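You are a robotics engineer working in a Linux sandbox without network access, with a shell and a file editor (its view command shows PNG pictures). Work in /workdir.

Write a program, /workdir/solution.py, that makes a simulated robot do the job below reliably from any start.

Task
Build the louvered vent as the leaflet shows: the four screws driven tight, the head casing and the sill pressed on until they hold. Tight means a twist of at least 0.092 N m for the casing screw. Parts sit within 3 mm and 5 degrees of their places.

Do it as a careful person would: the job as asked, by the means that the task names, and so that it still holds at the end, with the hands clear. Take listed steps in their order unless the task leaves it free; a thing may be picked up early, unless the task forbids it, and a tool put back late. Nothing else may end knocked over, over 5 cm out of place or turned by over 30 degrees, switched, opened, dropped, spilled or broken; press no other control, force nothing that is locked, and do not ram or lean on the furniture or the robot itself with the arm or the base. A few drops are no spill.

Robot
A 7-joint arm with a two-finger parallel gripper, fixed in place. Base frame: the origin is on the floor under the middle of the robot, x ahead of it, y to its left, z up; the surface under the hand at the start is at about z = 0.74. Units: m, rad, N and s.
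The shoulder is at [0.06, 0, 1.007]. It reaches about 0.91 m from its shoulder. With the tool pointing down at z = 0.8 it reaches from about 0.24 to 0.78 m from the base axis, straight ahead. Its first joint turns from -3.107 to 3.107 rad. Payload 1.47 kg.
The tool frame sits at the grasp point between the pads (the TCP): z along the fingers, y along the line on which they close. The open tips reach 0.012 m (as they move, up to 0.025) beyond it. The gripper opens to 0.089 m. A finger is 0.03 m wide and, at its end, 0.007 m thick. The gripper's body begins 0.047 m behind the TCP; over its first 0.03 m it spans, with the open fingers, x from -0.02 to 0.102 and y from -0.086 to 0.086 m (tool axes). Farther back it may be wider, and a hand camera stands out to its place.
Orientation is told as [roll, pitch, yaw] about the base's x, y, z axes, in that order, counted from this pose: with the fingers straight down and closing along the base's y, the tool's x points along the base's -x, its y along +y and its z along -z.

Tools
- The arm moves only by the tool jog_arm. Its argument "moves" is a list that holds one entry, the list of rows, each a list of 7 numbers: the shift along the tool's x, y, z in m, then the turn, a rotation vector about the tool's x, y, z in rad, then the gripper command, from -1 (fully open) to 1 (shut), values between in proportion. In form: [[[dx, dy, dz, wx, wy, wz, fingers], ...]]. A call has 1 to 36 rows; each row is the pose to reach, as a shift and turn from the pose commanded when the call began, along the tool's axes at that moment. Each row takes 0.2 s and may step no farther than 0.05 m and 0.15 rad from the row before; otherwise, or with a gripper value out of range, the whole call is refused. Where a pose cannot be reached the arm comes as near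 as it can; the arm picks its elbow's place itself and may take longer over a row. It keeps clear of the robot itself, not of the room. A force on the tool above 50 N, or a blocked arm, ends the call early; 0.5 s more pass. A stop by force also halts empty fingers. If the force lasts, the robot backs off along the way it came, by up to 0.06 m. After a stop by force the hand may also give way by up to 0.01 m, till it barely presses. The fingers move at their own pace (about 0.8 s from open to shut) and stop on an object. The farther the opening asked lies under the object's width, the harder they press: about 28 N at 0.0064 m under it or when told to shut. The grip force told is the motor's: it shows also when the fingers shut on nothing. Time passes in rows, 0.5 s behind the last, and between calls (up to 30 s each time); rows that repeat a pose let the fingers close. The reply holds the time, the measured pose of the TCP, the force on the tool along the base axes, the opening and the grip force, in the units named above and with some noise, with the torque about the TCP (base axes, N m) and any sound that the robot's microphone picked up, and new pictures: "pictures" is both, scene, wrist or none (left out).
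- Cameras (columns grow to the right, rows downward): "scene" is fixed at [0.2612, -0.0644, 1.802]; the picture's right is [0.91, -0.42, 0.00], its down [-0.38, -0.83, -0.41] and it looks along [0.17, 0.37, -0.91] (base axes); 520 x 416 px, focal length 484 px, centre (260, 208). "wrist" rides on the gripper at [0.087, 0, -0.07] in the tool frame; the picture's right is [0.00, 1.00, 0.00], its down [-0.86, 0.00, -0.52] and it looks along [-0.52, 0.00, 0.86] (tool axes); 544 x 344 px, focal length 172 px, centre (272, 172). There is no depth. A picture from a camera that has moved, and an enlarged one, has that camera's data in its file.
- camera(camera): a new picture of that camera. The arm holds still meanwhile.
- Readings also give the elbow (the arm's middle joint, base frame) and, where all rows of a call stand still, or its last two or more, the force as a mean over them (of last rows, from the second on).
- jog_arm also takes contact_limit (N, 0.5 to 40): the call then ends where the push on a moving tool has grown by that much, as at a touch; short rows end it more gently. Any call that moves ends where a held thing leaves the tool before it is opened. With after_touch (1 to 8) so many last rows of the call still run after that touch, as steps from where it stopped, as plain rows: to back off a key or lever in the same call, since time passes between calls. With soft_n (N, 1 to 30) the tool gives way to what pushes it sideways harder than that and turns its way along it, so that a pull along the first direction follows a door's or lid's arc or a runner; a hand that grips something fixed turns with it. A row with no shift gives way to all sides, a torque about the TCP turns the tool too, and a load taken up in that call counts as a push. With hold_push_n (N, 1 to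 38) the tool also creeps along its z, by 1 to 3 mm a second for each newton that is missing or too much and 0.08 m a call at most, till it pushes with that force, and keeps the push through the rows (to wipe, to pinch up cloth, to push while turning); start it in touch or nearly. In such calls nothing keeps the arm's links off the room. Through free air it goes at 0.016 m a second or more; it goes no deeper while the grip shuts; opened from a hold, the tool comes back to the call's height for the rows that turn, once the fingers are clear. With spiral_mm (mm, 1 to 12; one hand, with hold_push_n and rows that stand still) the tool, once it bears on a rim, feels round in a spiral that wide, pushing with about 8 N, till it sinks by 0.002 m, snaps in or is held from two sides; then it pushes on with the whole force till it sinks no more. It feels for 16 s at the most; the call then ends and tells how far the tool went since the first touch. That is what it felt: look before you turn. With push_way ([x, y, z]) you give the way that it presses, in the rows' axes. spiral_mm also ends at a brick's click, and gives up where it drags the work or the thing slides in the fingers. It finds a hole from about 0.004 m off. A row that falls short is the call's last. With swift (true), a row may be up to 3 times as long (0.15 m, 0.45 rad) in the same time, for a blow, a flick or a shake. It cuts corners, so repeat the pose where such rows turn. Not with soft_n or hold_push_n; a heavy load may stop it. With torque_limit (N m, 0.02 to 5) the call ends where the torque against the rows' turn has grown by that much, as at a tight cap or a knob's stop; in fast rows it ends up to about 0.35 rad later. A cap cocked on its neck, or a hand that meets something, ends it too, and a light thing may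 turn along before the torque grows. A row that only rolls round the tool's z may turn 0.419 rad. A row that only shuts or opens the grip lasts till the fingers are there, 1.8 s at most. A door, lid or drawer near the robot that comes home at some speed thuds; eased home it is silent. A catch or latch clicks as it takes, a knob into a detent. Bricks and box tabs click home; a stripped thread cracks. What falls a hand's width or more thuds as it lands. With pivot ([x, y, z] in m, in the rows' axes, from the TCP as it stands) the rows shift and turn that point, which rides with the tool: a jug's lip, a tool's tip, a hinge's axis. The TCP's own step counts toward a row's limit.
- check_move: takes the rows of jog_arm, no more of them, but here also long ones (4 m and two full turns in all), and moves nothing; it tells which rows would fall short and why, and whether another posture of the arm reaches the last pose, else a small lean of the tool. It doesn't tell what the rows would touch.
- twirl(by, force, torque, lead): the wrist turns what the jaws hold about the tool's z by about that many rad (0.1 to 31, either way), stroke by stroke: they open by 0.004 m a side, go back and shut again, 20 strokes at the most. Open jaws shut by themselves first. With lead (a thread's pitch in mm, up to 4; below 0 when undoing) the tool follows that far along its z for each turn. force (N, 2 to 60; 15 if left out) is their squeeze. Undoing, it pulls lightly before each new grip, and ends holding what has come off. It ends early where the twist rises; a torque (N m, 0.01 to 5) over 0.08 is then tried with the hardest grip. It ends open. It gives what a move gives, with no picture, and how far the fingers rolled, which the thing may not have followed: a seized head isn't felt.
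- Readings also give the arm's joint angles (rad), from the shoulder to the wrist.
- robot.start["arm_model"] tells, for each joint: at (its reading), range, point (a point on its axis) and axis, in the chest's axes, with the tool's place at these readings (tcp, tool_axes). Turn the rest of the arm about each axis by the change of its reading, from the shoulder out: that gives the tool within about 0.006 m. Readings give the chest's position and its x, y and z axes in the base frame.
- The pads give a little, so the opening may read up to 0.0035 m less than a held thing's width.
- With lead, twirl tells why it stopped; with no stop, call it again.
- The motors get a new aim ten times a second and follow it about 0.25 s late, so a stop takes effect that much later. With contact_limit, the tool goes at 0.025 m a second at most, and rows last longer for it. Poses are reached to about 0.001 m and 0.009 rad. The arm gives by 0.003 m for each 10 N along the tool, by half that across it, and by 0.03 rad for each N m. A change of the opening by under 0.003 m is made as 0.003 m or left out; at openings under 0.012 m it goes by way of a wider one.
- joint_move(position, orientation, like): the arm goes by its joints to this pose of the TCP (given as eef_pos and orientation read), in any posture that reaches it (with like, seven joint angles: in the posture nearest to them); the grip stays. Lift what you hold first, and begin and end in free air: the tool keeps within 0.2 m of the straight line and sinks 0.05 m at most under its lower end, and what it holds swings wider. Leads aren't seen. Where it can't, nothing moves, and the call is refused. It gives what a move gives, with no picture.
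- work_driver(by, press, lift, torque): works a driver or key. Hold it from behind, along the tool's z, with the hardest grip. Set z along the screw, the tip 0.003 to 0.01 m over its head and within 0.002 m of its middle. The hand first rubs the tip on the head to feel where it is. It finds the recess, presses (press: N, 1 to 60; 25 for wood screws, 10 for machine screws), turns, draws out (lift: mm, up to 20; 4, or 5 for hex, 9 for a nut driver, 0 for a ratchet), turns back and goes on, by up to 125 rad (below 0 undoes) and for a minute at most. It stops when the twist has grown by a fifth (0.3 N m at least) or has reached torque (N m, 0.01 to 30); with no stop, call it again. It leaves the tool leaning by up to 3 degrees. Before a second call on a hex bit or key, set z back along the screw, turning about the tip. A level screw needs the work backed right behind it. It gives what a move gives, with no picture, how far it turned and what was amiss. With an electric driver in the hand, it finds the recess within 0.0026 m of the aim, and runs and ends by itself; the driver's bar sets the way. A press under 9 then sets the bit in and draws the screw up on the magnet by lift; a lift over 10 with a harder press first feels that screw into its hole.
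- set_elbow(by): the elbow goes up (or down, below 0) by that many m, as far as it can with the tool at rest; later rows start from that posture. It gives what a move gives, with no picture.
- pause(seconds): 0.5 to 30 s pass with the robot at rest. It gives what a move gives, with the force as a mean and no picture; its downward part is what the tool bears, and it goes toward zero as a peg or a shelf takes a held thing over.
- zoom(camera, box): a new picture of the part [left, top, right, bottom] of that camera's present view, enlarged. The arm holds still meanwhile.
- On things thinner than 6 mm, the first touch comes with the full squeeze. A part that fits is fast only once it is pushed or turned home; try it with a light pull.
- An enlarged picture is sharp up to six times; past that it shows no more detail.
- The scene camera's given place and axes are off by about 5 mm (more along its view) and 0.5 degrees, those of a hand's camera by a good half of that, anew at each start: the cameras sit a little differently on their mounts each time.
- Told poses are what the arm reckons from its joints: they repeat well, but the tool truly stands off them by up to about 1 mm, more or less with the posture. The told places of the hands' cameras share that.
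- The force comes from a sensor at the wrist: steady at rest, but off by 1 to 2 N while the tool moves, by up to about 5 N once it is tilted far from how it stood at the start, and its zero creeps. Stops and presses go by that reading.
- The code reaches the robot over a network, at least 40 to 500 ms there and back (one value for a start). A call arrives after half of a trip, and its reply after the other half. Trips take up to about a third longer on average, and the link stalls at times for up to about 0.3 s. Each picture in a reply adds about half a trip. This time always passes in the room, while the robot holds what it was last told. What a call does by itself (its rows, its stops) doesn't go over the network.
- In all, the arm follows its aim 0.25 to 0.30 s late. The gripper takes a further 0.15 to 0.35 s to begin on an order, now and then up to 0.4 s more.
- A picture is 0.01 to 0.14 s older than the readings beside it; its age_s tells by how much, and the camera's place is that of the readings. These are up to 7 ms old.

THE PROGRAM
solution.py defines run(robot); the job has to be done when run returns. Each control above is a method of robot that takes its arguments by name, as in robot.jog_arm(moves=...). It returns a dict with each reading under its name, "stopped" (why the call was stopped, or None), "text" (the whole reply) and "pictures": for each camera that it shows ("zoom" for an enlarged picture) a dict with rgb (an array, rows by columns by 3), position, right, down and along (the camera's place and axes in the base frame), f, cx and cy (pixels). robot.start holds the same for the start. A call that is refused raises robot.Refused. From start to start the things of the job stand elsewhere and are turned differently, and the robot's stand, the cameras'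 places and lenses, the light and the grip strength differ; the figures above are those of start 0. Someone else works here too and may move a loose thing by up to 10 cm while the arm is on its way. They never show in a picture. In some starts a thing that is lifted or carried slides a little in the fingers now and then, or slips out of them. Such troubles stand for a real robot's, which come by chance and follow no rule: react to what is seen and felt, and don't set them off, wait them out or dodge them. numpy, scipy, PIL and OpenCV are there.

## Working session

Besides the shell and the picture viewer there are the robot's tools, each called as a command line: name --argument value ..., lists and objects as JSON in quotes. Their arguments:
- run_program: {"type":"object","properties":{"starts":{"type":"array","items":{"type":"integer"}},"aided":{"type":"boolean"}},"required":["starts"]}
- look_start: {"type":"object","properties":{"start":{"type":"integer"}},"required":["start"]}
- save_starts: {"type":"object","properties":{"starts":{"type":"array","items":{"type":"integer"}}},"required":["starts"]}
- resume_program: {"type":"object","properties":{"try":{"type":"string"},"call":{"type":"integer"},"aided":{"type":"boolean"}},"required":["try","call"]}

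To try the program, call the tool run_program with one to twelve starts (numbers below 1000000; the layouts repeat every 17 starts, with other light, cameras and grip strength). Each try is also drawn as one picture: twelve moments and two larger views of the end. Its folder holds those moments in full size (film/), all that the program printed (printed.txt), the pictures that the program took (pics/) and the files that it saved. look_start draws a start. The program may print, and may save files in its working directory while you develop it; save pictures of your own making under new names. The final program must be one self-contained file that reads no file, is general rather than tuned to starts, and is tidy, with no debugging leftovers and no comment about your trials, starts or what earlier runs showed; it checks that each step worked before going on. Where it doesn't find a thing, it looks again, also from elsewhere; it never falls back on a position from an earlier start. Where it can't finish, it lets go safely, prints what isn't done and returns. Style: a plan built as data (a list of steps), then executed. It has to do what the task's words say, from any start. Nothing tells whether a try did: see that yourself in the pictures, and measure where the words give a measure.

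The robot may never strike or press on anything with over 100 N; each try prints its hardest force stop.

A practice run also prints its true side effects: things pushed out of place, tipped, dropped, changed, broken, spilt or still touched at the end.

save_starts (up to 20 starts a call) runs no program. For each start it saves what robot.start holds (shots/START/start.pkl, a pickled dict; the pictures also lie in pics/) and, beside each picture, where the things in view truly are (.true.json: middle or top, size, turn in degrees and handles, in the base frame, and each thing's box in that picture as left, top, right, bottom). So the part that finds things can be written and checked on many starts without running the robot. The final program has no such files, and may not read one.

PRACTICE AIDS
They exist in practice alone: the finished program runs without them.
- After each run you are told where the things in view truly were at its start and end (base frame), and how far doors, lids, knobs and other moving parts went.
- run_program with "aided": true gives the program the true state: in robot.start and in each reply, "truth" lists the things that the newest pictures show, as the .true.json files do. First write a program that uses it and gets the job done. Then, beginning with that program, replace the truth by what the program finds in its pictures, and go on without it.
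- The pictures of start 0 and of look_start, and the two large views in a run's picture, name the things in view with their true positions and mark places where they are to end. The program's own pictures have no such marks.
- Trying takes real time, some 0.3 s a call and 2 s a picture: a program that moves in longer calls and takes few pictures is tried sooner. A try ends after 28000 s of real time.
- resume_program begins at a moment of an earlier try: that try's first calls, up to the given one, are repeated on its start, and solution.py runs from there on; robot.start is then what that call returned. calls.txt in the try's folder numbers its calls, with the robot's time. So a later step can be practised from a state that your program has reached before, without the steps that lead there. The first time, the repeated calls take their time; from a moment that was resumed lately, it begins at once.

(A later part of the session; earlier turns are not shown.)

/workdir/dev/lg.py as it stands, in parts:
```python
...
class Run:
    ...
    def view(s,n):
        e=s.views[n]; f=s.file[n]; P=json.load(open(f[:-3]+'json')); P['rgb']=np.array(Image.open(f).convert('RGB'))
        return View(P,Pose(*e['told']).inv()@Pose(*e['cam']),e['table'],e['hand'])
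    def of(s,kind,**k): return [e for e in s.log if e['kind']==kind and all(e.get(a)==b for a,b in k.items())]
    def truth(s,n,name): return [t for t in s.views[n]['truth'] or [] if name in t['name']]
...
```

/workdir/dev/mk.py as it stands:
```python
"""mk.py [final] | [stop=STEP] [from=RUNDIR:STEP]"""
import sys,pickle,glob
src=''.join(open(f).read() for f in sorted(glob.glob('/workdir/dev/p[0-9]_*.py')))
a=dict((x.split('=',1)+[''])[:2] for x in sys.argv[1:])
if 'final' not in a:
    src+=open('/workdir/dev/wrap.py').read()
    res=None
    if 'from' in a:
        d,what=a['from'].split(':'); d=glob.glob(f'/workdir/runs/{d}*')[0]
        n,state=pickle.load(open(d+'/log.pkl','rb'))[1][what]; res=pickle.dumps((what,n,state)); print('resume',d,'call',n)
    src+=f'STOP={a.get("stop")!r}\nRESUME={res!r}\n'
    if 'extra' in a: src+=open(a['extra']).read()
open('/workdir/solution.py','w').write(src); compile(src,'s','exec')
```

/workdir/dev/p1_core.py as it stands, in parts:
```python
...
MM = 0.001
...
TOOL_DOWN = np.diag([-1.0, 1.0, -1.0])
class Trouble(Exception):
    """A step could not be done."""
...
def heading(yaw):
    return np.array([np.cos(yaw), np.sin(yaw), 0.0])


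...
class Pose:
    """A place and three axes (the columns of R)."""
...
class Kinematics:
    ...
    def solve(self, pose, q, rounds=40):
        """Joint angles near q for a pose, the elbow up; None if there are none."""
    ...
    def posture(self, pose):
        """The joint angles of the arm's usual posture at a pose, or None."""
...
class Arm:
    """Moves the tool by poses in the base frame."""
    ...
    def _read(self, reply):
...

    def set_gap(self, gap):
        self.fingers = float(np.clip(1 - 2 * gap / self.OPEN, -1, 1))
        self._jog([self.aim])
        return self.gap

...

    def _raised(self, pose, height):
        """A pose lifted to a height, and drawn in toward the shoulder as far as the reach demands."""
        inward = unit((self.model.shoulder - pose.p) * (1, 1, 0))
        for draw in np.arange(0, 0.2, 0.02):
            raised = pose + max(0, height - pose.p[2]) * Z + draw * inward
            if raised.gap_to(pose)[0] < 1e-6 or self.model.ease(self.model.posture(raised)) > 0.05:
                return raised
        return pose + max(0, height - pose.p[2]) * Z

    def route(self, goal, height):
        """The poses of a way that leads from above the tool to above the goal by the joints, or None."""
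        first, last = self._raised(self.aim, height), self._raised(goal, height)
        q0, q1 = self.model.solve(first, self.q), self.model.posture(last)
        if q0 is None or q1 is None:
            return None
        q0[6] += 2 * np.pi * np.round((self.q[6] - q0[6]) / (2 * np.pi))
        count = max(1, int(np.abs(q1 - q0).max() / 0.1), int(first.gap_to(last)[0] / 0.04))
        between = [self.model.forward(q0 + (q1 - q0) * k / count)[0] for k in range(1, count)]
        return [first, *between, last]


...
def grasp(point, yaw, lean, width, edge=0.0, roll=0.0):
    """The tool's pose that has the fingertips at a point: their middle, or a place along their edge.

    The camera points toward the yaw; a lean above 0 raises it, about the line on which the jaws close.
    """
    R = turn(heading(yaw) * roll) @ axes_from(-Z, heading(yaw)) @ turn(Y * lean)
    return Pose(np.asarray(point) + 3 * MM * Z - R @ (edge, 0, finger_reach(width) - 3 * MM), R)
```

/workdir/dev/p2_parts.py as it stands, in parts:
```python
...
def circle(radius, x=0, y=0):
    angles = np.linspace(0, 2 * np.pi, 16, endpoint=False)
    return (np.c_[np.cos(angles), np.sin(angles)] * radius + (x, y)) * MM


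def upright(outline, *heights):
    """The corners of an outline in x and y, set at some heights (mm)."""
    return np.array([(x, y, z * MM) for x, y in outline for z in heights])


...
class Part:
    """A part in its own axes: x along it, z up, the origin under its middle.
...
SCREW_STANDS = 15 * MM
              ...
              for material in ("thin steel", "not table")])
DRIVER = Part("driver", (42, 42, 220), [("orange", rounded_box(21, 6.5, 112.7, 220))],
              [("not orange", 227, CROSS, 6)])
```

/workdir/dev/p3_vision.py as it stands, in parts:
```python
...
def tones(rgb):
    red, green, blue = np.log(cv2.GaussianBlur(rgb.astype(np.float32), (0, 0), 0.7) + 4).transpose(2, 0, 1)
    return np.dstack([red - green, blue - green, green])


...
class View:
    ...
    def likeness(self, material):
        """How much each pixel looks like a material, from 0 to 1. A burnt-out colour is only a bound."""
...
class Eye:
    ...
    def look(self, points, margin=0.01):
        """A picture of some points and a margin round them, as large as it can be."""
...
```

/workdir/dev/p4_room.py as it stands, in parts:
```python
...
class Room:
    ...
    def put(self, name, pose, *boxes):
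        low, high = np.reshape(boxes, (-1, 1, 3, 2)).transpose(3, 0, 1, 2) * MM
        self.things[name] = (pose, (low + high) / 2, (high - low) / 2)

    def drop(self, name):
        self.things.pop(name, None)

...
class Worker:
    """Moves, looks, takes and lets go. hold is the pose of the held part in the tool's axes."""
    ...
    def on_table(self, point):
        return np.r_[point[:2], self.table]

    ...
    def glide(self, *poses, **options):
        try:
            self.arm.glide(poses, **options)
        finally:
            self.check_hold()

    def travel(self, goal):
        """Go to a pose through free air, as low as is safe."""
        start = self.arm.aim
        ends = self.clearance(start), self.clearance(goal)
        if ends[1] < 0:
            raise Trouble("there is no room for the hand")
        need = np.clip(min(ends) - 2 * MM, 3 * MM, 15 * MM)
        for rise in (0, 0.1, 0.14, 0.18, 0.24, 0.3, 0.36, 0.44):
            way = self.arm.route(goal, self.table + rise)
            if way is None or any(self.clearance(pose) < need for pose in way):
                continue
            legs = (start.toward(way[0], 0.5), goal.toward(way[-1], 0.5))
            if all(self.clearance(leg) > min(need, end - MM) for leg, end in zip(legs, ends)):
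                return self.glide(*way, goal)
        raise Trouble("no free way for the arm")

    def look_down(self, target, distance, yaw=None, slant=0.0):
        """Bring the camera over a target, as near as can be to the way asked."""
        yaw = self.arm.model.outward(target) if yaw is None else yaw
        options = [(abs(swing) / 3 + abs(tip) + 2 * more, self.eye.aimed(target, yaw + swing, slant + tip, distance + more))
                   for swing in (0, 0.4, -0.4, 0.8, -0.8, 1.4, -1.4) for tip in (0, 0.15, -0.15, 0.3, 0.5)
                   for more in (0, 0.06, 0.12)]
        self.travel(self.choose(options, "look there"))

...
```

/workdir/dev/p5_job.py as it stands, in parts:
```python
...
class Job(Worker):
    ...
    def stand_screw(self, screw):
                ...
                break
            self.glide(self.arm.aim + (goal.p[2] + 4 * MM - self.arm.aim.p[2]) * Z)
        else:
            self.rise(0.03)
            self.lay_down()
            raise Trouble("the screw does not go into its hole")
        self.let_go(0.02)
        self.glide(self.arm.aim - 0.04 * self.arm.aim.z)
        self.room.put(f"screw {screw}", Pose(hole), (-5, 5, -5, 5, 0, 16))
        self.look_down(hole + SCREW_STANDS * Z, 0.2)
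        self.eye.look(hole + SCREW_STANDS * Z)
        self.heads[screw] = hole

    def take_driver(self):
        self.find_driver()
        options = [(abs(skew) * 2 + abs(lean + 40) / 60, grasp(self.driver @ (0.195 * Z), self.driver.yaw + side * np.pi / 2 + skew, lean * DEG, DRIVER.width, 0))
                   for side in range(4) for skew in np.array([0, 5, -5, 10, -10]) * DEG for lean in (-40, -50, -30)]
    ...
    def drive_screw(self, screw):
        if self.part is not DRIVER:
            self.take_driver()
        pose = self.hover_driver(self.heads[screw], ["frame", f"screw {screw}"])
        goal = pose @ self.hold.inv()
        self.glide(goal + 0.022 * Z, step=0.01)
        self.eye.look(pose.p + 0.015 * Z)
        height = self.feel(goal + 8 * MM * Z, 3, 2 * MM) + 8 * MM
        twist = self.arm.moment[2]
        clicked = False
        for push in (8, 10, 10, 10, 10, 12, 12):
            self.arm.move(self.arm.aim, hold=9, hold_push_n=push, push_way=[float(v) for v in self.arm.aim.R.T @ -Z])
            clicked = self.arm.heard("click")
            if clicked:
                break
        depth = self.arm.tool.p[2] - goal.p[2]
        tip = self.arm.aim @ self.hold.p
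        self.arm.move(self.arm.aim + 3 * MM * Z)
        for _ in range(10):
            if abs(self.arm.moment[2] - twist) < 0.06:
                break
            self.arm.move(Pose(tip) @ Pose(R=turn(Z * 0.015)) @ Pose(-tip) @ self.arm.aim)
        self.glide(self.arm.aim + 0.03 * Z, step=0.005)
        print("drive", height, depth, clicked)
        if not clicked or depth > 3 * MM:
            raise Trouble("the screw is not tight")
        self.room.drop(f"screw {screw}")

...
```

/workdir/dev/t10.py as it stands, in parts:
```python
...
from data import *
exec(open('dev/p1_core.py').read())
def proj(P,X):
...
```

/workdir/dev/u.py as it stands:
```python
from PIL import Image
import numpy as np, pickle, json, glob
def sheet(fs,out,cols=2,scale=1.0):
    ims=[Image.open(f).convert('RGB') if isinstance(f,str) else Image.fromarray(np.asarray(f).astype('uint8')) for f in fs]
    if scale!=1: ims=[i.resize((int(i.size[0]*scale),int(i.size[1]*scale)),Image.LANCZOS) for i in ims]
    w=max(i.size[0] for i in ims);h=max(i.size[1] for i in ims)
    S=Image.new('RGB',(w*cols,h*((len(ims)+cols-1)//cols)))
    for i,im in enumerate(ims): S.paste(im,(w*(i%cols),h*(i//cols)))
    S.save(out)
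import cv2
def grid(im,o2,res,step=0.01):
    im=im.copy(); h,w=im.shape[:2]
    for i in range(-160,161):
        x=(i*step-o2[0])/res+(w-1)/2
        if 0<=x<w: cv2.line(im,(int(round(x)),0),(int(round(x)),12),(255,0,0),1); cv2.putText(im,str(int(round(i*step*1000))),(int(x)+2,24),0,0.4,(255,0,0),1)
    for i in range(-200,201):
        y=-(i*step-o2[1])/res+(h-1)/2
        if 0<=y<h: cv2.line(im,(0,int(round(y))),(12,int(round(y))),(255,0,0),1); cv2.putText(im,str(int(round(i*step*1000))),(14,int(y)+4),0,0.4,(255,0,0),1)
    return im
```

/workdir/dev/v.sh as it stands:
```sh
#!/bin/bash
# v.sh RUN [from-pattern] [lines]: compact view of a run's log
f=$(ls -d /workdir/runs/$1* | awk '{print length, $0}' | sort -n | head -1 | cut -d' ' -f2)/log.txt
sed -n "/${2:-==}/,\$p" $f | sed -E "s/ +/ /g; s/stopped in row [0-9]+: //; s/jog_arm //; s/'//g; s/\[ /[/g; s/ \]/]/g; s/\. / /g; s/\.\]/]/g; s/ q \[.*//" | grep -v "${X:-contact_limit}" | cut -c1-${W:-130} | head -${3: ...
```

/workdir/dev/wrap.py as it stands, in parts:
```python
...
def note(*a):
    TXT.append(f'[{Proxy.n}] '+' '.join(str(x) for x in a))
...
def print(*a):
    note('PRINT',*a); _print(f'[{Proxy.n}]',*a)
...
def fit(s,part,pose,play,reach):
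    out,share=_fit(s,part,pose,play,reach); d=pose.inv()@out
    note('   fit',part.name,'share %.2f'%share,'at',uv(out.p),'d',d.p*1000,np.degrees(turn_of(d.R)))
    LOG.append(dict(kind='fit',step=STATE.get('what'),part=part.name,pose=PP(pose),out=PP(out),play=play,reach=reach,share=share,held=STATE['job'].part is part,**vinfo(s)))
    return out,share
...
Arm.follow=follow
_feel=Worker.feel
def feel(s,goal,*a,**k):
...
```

```bash
cd /workdir && sed -E 's/ +/ /g' runs/030_start0/log.txt | cut -c1-250 | head -30
```

```text
[236] == stand screw 1 t None
[237] start t 435.6 q [-33. -31. 97. 237. 47. 58. -35.] elbow [ 17.1 60.2 1295.1] tool [ 0.2 -0.1 -0.1] 0, 1.0]]
[238] look t 438.4 q [-54. -33. 79. 241. 43. 60. -31.] elbow [ 27. 62.8 1295.7] tool [-0.5 -0.4 0. ] 0, 1.0]]
[239] elbow t 439.8 q [-28. -27. 54. 242. 26. 57. -19.] elbow [ 33. 35.9 1301.1] tool [-0.6 0. -0.1] 0, 1.0]]
[240] look t 442.5 q [ 13. -52. 63. 230. 39. 104. -31.] elbow [ -51.8 15.9 1281.9] tool [-0.3 1. 0.3] ], [0.0001, 0.0, 1.0]]
[241] elbow t 444.3 q [ 84. -40. 4. 231. 2. 98. -2.] elbow [ 13.8 -49. 1297. ] tool [ 0.4 0.5 -0.3] 0, 1.0]]
[242] look t 447.2 q [ 56. -46. -14. 235. -8. 100. 6.] elbow [ -6.1 -49.9 1292.9] tool [ 0.5 -0.1 0.5] 0, 1.0]]
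[243] elbow t 448.3 q [ 56. -46. -14. 235. -9. 100. 6.] elbow [ -6.1 -49.9 1292.9] tool [0.3 0.3 0.4] 0, 1.0]]
[244] look t 452.6 q [102. 7. 36. 210. -4. 57. 3.] elbow [ 81. 68.8 1296.1] tool [ 0.2 0.6 -0.2] 0, 1.0]]
[245] elbow t 453.8 q [102. 7. 36. 210. -4. 57. 3.] elbow [ 81. 68.8 1296.1] tool [ 0.6 0.4 -0.2] 0, 1.0]]
[246] look t 459.9 q [ 34. 51. -23. 149. 16. 75. -10.] elbow [ 240.9 51.9 1238. ] tool [-0.4 -0.2 0. ] 0.0, 0.0, 1.0]]
[247] elbow t 461.0 q [ 34. 51. -23. 149. 16. 75. -10.] elbow [ 240.9 51.9 1238. ] tool [-0.5 0.1 0.1] 0, 1.0]]
[248] look t 465.9 q [ 80. -65. 7. 239. 5. 100. -4.] elbow [ -35.9 -95.1 1271.9] tool [-0. 0.9 -0.2] 0, 1.0]]
[249] elbow t 467.1 q [ 80. -65. 7. 239. 5. 100. -4.] elbow [ -35.9 -94. 1272.1] tool [ 0.4 0.9 -0.2] 0, 1.0]]
[249] == stand screw 2 t 467.1
[249] PRINT Not done: stand screw 2, stand screw 3, stand screw 4, drive screw 1, drive screw 2, drive screw 3, drive screw 4, put the driver back, set the sill on, press the sill, set the head casing on, press the head casing, stand clear
```

```bash
cd /workdir && python3 - <<'E'
p='dev/p1_core.py'; s=open(p).read()
s=s.replace("self.model.solve(first, self.q), self.model.posture(last)","self.model.posture(first), self.model.posture(last)")
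s=s.replace("self._raised(","self.raised(").replace("def _raised(","def raised(")
s=s.replace('''    def set_gap(self, gap):''','''    def wound(self):
        """Whether the arm has worked itself far out of its usual posture."""
        usual = self.model.posture(self.aim)
        return usual is not None and np.abs(self.q - usual).max() > 1.4

    def unwind(self):
        orientation = Rotation.from_matrix(self.aim.R @ TOOL_DOWN).as_euler("xyz")
        self._read(self.robot.joint_move(position=self.aim.p.tolist(), orientation=orientation.tolist(),
                                         like=self.model.posture(self.aim).tolist()))
        self.aim, self.readings = self.tool, 1

    def set_gap(self, gap):''')
open(p,'w').write(s)
p='dev/p4_room.py'; s=open(p).read()
s=s.replace('''    def travel(self, goal):
        """Go to a pose through free air, as low as is safe."""
        start = self.arm.aim
''','''    def travel(self, goal):
        """Go to a pose through free air. A wound arm first goes high up to regain its posture."""
        if self.arm.wound() and not self.part:
            outward = self.arm.model.outward(self.arm.aim.p)
            self._cross(grasp(self.on_table(self.arm.model.shoulder) + 0.42 * heading(outward) + 0.36 * Z, outward, 0, 0))
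            if self.arm.wound():
                self.arm.unwind()
        self._cross(goal)

    def _cross(self, goal):
        """Go to a pose, as low as is safe."""
        start = self.arm.aim
''')
open(p,'w').write(s)
p='dev/p2_parts.py'; s=open(p).read()
s=s.replace('DRIVER = Part(','STANDING_HEAD = Part("screw head", (9, 9, 15), [("not cream", upright(circle(4.4), 10.5, 13.5))])\nDRIVER = Part(')
open(p,'w').write(s)
p='dev/p5_job.py'; s=open(p).read()
s=s.replace('''        self.room.put(f"screw {screw}", Pose(hole), (-5, 5, -5, 5, 0, 16))
        self.look_down(hole + SCREW_STANDS * Z, 0.2)
        self.eye.look(hole + SCREW_STANDS * Z)
        self.heads[screw] = hole
''','''        self.room.put(f"screw {screw}", Pose(hole), (-5, 5, -5, 5, 0, 16))
        self.look_down(hole + SCREW_STANDS * Z, 0.2)
        head, share = self.eye.look(hole + SCREW_STANDS * Z).fit(STANDING_HEAD, Pose(hole), (2 * MM, 2 * MM, 0, 0, 0, 0), 2 * MM)
        if share < 0.6:
            self.room.drop(f"screw {screw}")
            raise Trouble("the screw does not stand in its hole")
        self.heads[screw] = head.p
''')
s=s.replace("self.glide(goal + 0.022 * Z, step=0.01)","self.glide(goal + 0.024 * Z, step=0.01)")
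open(p,'w').write(s)
p='dev/wrap.py'; s=open(p).read()
s=s.replace('''_feel=Worker.feel''','''_unwind=Arm.unwind
def unwind(s):
    q=s.q; t=s.reply.get('t'); _unwind(s); note('   UNWIND',q,s.q,'took',s.reply['t']-(t or 0))
Arm.unwind=unwind
_feel=Worker.feel''')
open(p,'w').write(s)
E
python3 dev/mk.py "from=028_:stand screw 4"
```

```text
resume /workdir/runs/028_start0 call 377
```

resume_program --try "runs/028_start0" --call 377 --aided true

```text
start 0: the program ran to its end; ended at 1116 s after 237 calls; force stops 0; side effects: none; picture: runs/031_start0/film.png
truly, at the start (base frame, m): louver slat middle [0.126, 0.55, 0.774], turned 45.0 degrees; louver slat middle [0.146, 0.57, 0.774], turned 45.0 degrees; louver slat middle [0.166, 0.59, 0.774], turned 45.0 degrees; louver slat middle [0.185, 0.609, 0.774], turned 45.0 degrees; louver slat middle [0.205, 0.629, 0.774], turned 45.0 degrees; louver slat middle [0.225, 0.649, 0.774], turned 45.0 degrees; louver slat middle [0.245, 0.669, 0.774], turned 45.0 degrees; louver slat middle [0.265, 0.689, 0.774], turned 45.0 degrees; louver slat middle [0.284, 0.708, 0.774], turned 45.0 degrees; side casing middle [0.297, 0.303, 0.746], turned -45.0 degrees; side casing middle [0.331, 0.399, 0.746], turned 135.0 degrees; head casing middle [0.563, 0.205, 0.755], turned -46.0 degrees; dark sill middle [0.608, 0.11, 0.753], turned 138.0 degrees; casing screw middle [0.435, 0.152, 0.743], turned -135.0 degrees; casing screw middle [0.523, 0.233, 0.743], turned 155.0 degrees; casing screw middle [0.654, -0.005, 0.743], turned -93.0 degrees
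truly, at the end (base frame, m): louver slat middle [0.542, 0.384, 0.767], turned -45.0 degrees; louver slat middle [0.522, 0.404, 0.767], turned -45.0 degrees; louver slat middle [0.503, 0.424, 0.767], turned -45.0 degrees; louver slat middle [0.482, 0.444, 0.767], turned -45.0 degrees; louver slat middle [0.462, 0.463, 0.767], turned -45.0 degrees; louver slat middle [0.444, 0.484, 0.767], turned -45.0 degrees; louver slat middle [0.423, 0.503, 0.767], turned -45.0 degrees; louver slat middle [0.404, 0.523, 0.767], turned -45.0 degrees; louver slat middle [0.384, 0.543, 0.767], turned -45.0 degrees; side casing middle [0.515, 0.516, 0.796], turned 134.0 degrees; side casing middle [0.411, 0.412, 0.796], turned -45.0 degrees; head casing middle [0.563, 0.205, 0.755], turned -46.0 degrees; dark sill middle [0.353, 0.574, 0.804], turned 135.0 degrees; casing screw middle [0.442, 0.59, 0.793], turned -123.0 degrees; casing screw middle [0.337, 0.486, 0.793], turned 35.0 degrees; casing screw middle [0.485, 0.337, 0.793], turned -22.0 degrees
[454] drive screw 1: the arm was stopped on its way: fell short
[465] drive 0.007444641970365082 0.0014460315465857354 True
[478] drive screw 2: the arm was stopped on its way: fell short
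[489] drive 0.008243526104349632 0.0012460315465858685 True
[503] drive 0.01265613710794532 0.0014460315465857354 True
[516] drive 0.014555842365972325 0.0014460315465857354 True
[521] return 0.0024474541679018304
[582] press 0.0008890413344254423 24 True
[583] press the sill: the arm was stopped on its way: fell short
[592] press -7.709134879307217e-06 36 False
[593] press the sill: the arm was stopped on its way: fell short
[602] press -0.00010986127190111506 36 False
[603] press the sill: the arm was stopped on its way: fell short
[612] press 9.184703243457232e-05 36 False
[613] press the sill: the arm was stopped on its way: fell short
[614] Not done: press the sill, set the head casing on, press the head casing, stand clear
```

```bash
cd /workdir && grep UNWIND runs/031*/log.txt; X='contact_limit\|search' W=150 dev/v.sh 031_ "screw head" 90
```

```text
[379]    UNWIND [-0.8  0.4  2.1  1.8 -0.4  1.6  0.3] [ 1.1 -0.2 -0.   1.8 -0.   1.5  0. ] took 3.699999999999932
[430] fit screw head share 0.76 at [104.4 -73.5 63] d [0.1 -0.2 0] [0 0 0]
[430] == drive screw 1 t 808.2
[433] fit driver share 0.98 at [289 116.3 7.2] d [2 0.7 0.2] [0.1 -0.5 -6.8]
[437] fit driver share 0.84 at [289.8 115.2 6.9] d [-1.3 -0.4 -0.3] [0.2 -0.3 1.1]
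[438] feel short -0.6 tcp [290.2 113.9 201.7]
[439] shut driver True 42.0 tool z [-20 61 -76]
[444] fit driver share 0.97 at [-105.6 75.2 96.7] d [-1.2 0.3 -1.2] [0 0.5 0]
[447] feel short 4.6 tcp [-106 71.9 271]
[448] {hold_push_n: 8} stop: [] F [-0.3, -2.1, 3.9] M [-0.24, 0.07, 0.05] gap 0.042 z 1.007
[449] {hold_push_n: 10} stop: [] F [0.5, -2.7, 4.6] M [-0.27, 0.07, 0.09] gap 0.042 z 1.0013
[450] {hold_push_n: 10} stop: [heard: click] F [1.0, -2.2, 6.6] M [-0.32, 0.02, 0.51] gap 0.042 z 0.9991
[454] FOLLOW fell short
[454] PRINT drive screw 1: the arm was stopped on its way: fell short
[457] fit driver share 0.80 at [-104.4 72.6 96.9] d [1.6 0.9 -1.6] [-0 -0.5 -0]
[460] feel short -0.6 tcp [-105.5 72.6 265.8]
[461] {hold_push_n: 8} stop: [heard: click] F [1.5, -1.5, 4.2] M [-0.08, -0.15, 0.65] gap 0.042 z 0.9989
[465] PRINT drive 0.007444641970365082 0.0014460315465857354 True
[465] == drive screw 2 t 882.8
[467] fit driver share 0.95 at [104 72.7 92.6] d [-1.4 0.9 -1.1] [0 0.9 0]
[470] feel short 6.1 tcp [103.8 70.8 272.4]
[471] {hold_push_n: 8} stop: [] F [0.5, 0.5, 3.3] M [0.43, -0.25, 0.1] gap 0.042 z 1.0093
[472] {hold_push_n: 10} stop: [] F [2.2, -0.2, 4.1] M [0.06, -0.41, 0.05] gap 0.042 z 1.0044
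[473] {hold_push_n: 10} stop: [] F [0.9, -0.9, 4.8] M [0.16, -0.34, 0.56] gap 0.042 z 0.9989
[474] {hold_push_n: 10} stop: [heard: click] F [1.5, -0.1, 5.8] M [0.13, -0.4, 0.44] gap 0.042 z 0.9989
[478] FOLLOW fell short
[478] PRINT drive screw 2: the arm was stopped on its way: fell short
[481] fit driver share 0.88 at [105.1 74.2 96.7] d [-1.4 0.6 -1.2] [0 1.1 -0]
[484] feel short 0.2 tcp [103.5 72.4 266.6]
[485] {hold_push_n: 8} stop: [heard: click] F [2.1, -0.7, 4.2] M [0.02, -0.37, 0.69] gap 0.042 z 0.9987
[489] PRINT drive 0.008243526104349632 0.0012460315465858685 True
[489] == drive screw 3 t 923.7
[491] fit driver share 0.32 at [-109.7 -78.6 94] d [4.3 1.1 -1.3] [-0 -1.6 -0]
[494] feel short 4.7 tcp [-106 -75.4 271]
[495] {hold_push_n: 8} stop: [] F [2.4, -2.2, 3.2] M [-0.27, -0.33, 0.06] gap 0.042 z 1.0073
[496] {hold_push_n: 10} stop: [] F [1.9, -3.0, 4.5] M [-0.35, -0.28, 0.08] gap 0.042 z 1.0027
[497] {hold_push_n: 10} stop: [] F [1.7, -3.8, 8.1] M [-0.48, -0.23, 0.55] gap 0.042 z 0.9988
[498] {hold_push_n: 10} stop: [heard: click] F [1.7, -3.0, 6.0] M [-0.41, -0.39, 0.45] gap 0.042 z 0.9989
[503] PRINT drive 0.01265613710794532 0.0014460315465857354 True
[503] == drive screw 4 t 948.9
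[505] fit driver share 0.28 at [103.8 -75.6 90.9] d [-0.3 0.5 -1.6] [-0 0.3 -0]
[508] feel short 6.6 tcp [104 -75.8 272.9]
[509] {hold_push_n: 8} stop: [] F [1.1, -1.4, 3.0] M [-0.14, -0.21, 0.04] gap 0.042 z 1.0081
[510] {hold_push_n: 10} stop: [] F [0.8, -1.3, 5.2] M [-0.29, -0.14, 0.0] gap 0.042 z 1.0033
[511] {hold_push_n: 10} stop: [] F [0.6, -3.2, 7.8] M [-0.4, -0.09, 0.52] gap 0.042 z 0.999
[512] {hold_push_n: 10} stop: [heard: click] F [0.1, -2.8, 7.8] M [-0.35, -0.1, 0.45] gap 0.042 z 0.9989
[516] PRINT drive 0.014555842365972325 0.0014460315465857354 True
[516] == put the driver back t 971.8
[518] fit driver share 0.87 at [290.9 113.2 99.4] d [-0.9 0.6 -0.9] [0 0.7 -0]
[521] feel short 2.4 tcp [289.5 113.7 201.8]
[521] PRINT return 0.0024474541679018304
[523] == set the sill on t 984.0
[529] fit sill share 0.61 at [349.3 -144.1 0] d [1.5 1.5 0] [0 0 -1.1]
[529] fit sill share 0.61 at [349.3 -144.1 0] d [-1.5 -1.5 0] [0 0 -1.1]
[533] fit sill share 0.61 at [349.1 -144.7 0] d [-0.6 0.2 0] [0 0 0.2]
[535] feel short 0.0 tcp [348.2 -135.2 34.6]
[536] shut sill True 22.8 tool z [0 -0 -100]
[539] fit sill share 0.57 at [-159 -1.4 85.2] d [-2 2.5 -0.4] [-0 5.9 0]
[541] feel short 11.8 tcp [-156.2 9.5 94.4]
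[549] feel short 13.1 tcp [-154.3 9.7 95.7]
[557] feel short 11.7 tcp [-157.4 9.5 94.3]
[564] feel short 11.2 tcp [-155.7 11.4 93.8]
[571] feel short 8.1 tcp [-155.6 8.4 90.7]
[577] == press the sill t 1056.1
[581] feel short 4.9 tcp [-156 -0.1 102.9]
[582] {hold_push_n: 24} stop: [heard: snap] F [-3.0, -8.0, 22.4] M [-0.35, 0.21, 0.02] gap 0.0 z 0.841
[582] PRINT press 0.0008890413344254423 24 True
[583] FOLLOW fell short
[583] PRINT press the sill: the arm was stopped on its way: fell short
[588] feel short 4.0 tcp [-156.2 0.5 102]
[589] {hold_push_n: 24} stop: [] F [-5.1, -11.0, 24.5] M [-0.38, 0.13, 0.04] gap 0.0 z 0.841
[590] {hold_push_n: 28} stop: [] F [-6.1, -13.4, 28.9] M [-0.44, 0.18, 0.04] gap 0.0 z 0.8408
[591] {hold_push_n: 32} stop: [] F [-7.1, -15.7, 33.2] M [-0.53, 0.22, 0.05] gap 0.0 z 0.8408
[592] {hold_push_n: 36} stop: [] F [-7.9, -17.2, 36.0] M [-0.56, 0.23, 0.04] gap 0.0 z 0.8408
[592] PRINT press -7.709134879307217e-06 36 False
[593] FOLLOW fell short
[593] PRINT press the sill: the arm was stopped on its way: fell short
[598] feel short 3.9 tcp [-155.6 -0.1 101.9]
[599] {hold_push_n: 24} stop: [] F [-5.6, -12.6, 24.2] M [-0.36, 0.16, 0.04] gap 0.0 z 0.8409
[600] {hold_push_n: 28} stop: [] F [-6.8, -14.8, 28.5] M [-0.44, 0.18, 0.05] gap 0.0 z 0.8408
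[601] {hold_push_n: 32} stop: [] F [-7.8, -17.3, 32.8] M [-0.51, 0.23, 0.06] gap 0.0 z 0.8408
[602] {hold_push_n: 36} stop: [] F [-9.4, -18.7, 35.6] M [-0.54, 0.26, 0.03] gap 0.0 z 0.8408
[602] PRINT press -0.00010986127190111506 36 False
[603] FOLLOW fell short
[603] PRINT press the sill: the arm was stopped on its way: fell short
[608] feel short 4.1 tcp [-155.7 0.2 102.1]
[609] {hold_push_n: 24} stop: [] F [-6.2, -13.0, 25.4] M [-0.44, 0.17, 0.04] gap 0.0 z 0.841
[610] {hold_push_n: 28} stop: [] F [-6.8, -14.6, 28.4] M [-0.48, 0.2, 0.05] gap 0.0 z 0.841
[611] {hold_push_n: 32} stop: [] F [-8.0, -17.0, 32.7] M [-0.56, 0.24, 0.05] gap 0.0 z 0.841
[612] {hold_push_n: 36} stop: [] F [-9.1, -19.4, 37.1] M [-0.63, 0.26, 0.05] gap 0.0 z 0.841
[612] PRINT press 9.184703243457232e-05 36 False
```

```bash
cd /workdir && grep FOLLOW runs/031*/log.txt | head -3 | sed -E 's/ +/ /g' | cut -c1-330; S=1 python3 dev/lg.py 3 031_ 529 533 539 491 446 519
```

```text
[454] FOLLOW fell short q [ 45. 48. 75. 161. -99. 71. -209.] want [ 105. 37. 0. 164. -54. 55. -234.] off (np.float64(0.008552907373428861), np.float64(0.01150972177741915)) t: 866.5 | eef_pos: [0.4399, 0.5895, 1.0236] | orientation: [0.0, -0.698, 0.612] | force: [1.0, 0.0, -5.0] | moment: [0.11, -0.08, 0.03] | finger_gap: 0.042 
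[478] FOLLOW fell short q [ 31. 41. 57. 163. -94. 78. -194.] want [ 77. 34. 0. 166. -67. 64. -208.] off (np.float64(0.009518130192978026), np.float64(0.021620778808703344)) t: 907.6 | eef_pos: [0.5871, 0.4391, 1.0224] | orientation: [0.0, -0.695, 0.15] | force: [0.5, -0.4, -4.2] | moment: [0.07, -0.1, 0.04] | finger_gap: 0.042 |
[583] FOLLOW fell short q [ 86. 74. 34. 136. -26. 109. 45.] want [110. 69. 0. 135. 0. 110. 32.] off (np.float64(0.016184501610656567), np.float64(0.007217555174988098)) t: 1065.3 | eef_pos: [0.3523, 0.5726, 0.85] | orientation: [0.002, -0.004, -2.356] | force: [-0.2, 0.0, 0.3] | moment: [0.0, -0.08, 0.03] | finger_gap: 0.0 | fin
```

View /workdir/pics/a.png

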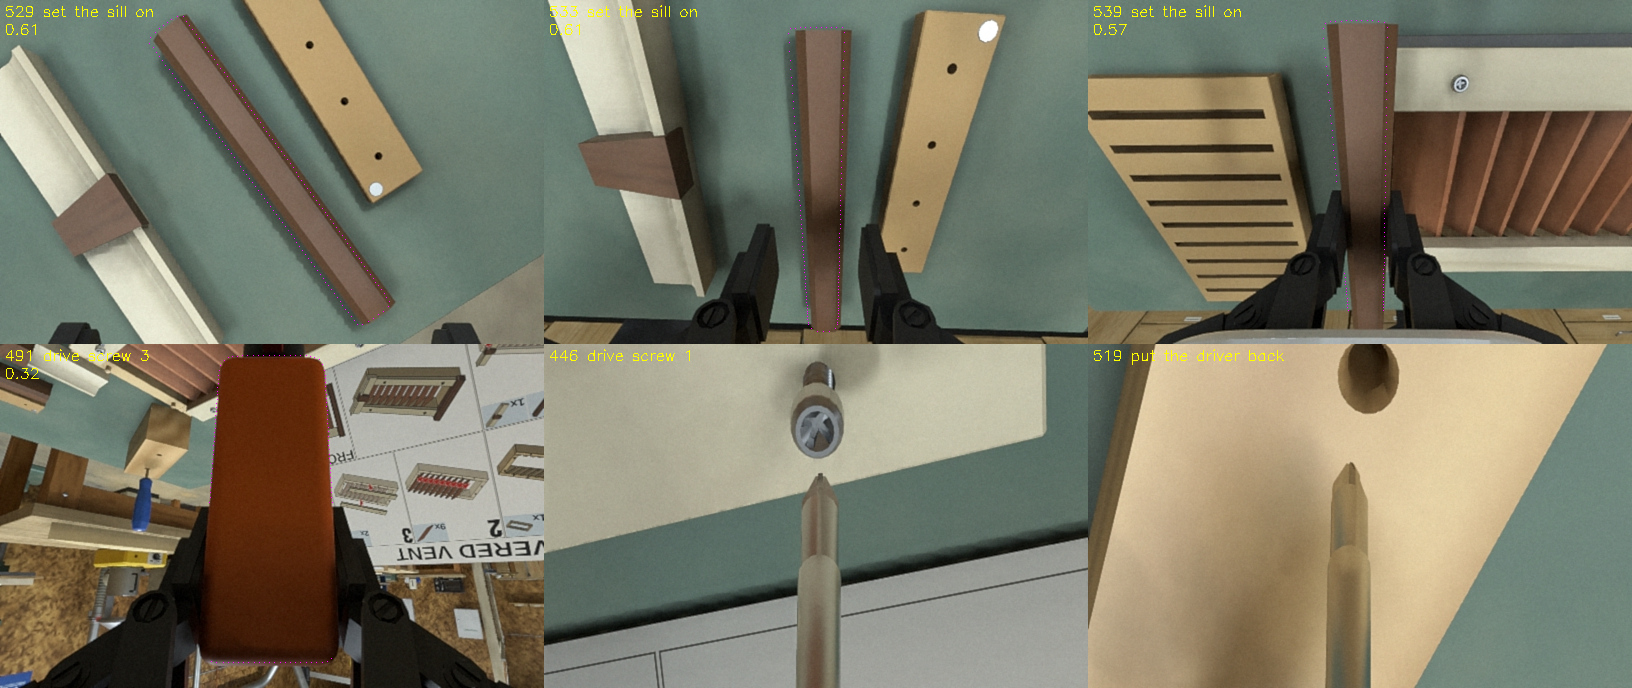

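```bash
cd /workdir && cat > /tmp/t.py <<'E'
__name__='x'; exec(open('/workdir/dev/lg.py').read())
r=Run('031_'); ims=[]
for e in r.of('fit',part='sill'): print(e['n'],r.truth(e['n'],'sill'),Pose(*e['pose'])@(0.0135*Z)*1000,np.degrees(Pose(*e['pose']).yaw))
for n in (529,533,539):
    v=r.view(n); g=lambda m:np.dstack([np.uint8(255*v.likeness(m))]*3); ims+=[g('dark'),g('table')]
v=r.view(533); print(np.round(v.tones[100,244:312:3].T,2)*100)
sheet(ims,'pics/a.png',2,0.8)
E
python3 /tmp/t.py; grep -A12 "fit sill share 0.57" runs/031*/log.txt | sed -E 's/ +/ /g' | cut -c1-200
```

```text
529 [{'name': 'dark sill', 'centre': [0.608, 0.11, 0.753], 'size': [0.023, 0.196, 0.027], 'yaw': 138.0, 'tilt': 0, 'foot_top_z': [0.74, 0.767]}] [606.  111.3 752.6] 49.090909090909086
529 [{'name': 'dark sill', 'centre': [0.608, 0.11, 0.753], 'size': [0.023, 0.196, 0.027], 'yaw': 138.0, 'tilt': 0, 'foot_top_z': [0.74, 0.767]}] [606.  111.3 752.6] -130.90909090909093
533 [{'name': 'dark sill', 'centre': [0.608, 0.11, 0.753], 'size': [0.023, 0.196, 0.027], 'yaw': 138.0, 'tilt': 0, 'foot_top_z': [0.74, 0.767]}] [605.8 113.4 752.6] 47.94488787281227
539 [{'name': 'dark sill', 'centre': [0.353, 0.574, 0.838], 'size': [0.023, 0.196, 0.027], 'yaw': 134.0, 'tilt': 0, 'foot_top_z': [0.824, 0.852]}] [353.1 574.8 838.2] 44.83702187059061
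[[  0.   2.   1.   8.  38.  44.  44.  39.  37.  37.  37.  37.  37.  38.  37.  36.  35.  38.  48.  44.  30.   3.  -2.]
 [  1.   0.  -0.  -2. -18. -20. -19.  -6.  -9.  -9.  -9.  -8.  -8.  -8.  -7.  -8.  -7. -10. -23. -25. -13.  -0.   1.]
 [-40. -49. -55. -59. -61. -66. -66. -30. -26. -25. -27. -28. -28. -27. -29. -29. -30. -42. -74. -65. -63. -37. -31.]]
[539] fit sill share 0.57 at [-159. -1.4 85.2] d [-2. 2.5 -0.4] [-0. 5.9 0. ]
[541] jog_arm {'contact_limit': 4} stop: stopped in row 4: touch [] F [-0.6, -0.1, 0.1] M [0.06, -0.05, 0.05] gap 0.0228 z 0.8335
[541] feel short 11.8 tcp [-156.2 9.5 94.4] q [ 0.9 0.8 0.3 1.3 -0.3 1.1 0.5]
[549] jog_arm {'contact_limit': 4} stop: stopped in row 3: touch [] F [-0.2, -0.4, 0.9] M [0.06, -0.1, 0.01] gap 0.0228 z 0.8348
[549] feel short 13.1 tcp [-154.3 9.7 95.7] q [ 0.9 0.8 0.3 1.3 -0.3 1.1 0.5]
[557] jog_arm {'contact_limit': 4} stop: stopped in row 4: touch [] F [0.2, 0.0, 0.8] M [0.01, 0.0, 0.02] gap 0.0228 z 0.8334
[557] feel short 11.7 tcp [-157.4 9.5 94.3] q [ 0.9 0.8 0.3 1.3 -0.3 1.1 0.5]
[564] jog_arm {'contact_limit': 4} stop: stopped in row 4: touch [] F [0.0, -0.6, 0.9] M [0.01, 0.01, 0.02] gap 0.0228 z 0.8329
[564] feel short 11.2 tcp [-155.7 11.4 93.8] q [ 0.9 0.8 0.3 1.3 -0.3 1.1 0.5]
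[571] jog_arm {'contact_limit': 4} stop: stopped in row 6: touch [] F [0.3, 0.0, 0.0] M [-0.01, 0.01, 0.05] gap 0.0228 z 0.8298
[571] feel short 8.1 tcp [-155.6 8.4 90.7] q [ 0.9 0.8 0.3 1.3 -0.3 1.1 0.5]
[577] == press the sill t 1056.1
[581] jog_arm {'contact_limit': 4} stop: stopped in row 6: touch [] F [0.1, -0.1, 1.4] M [0.0, -0.04, 0.02] gap 0.0 z 0.842
```

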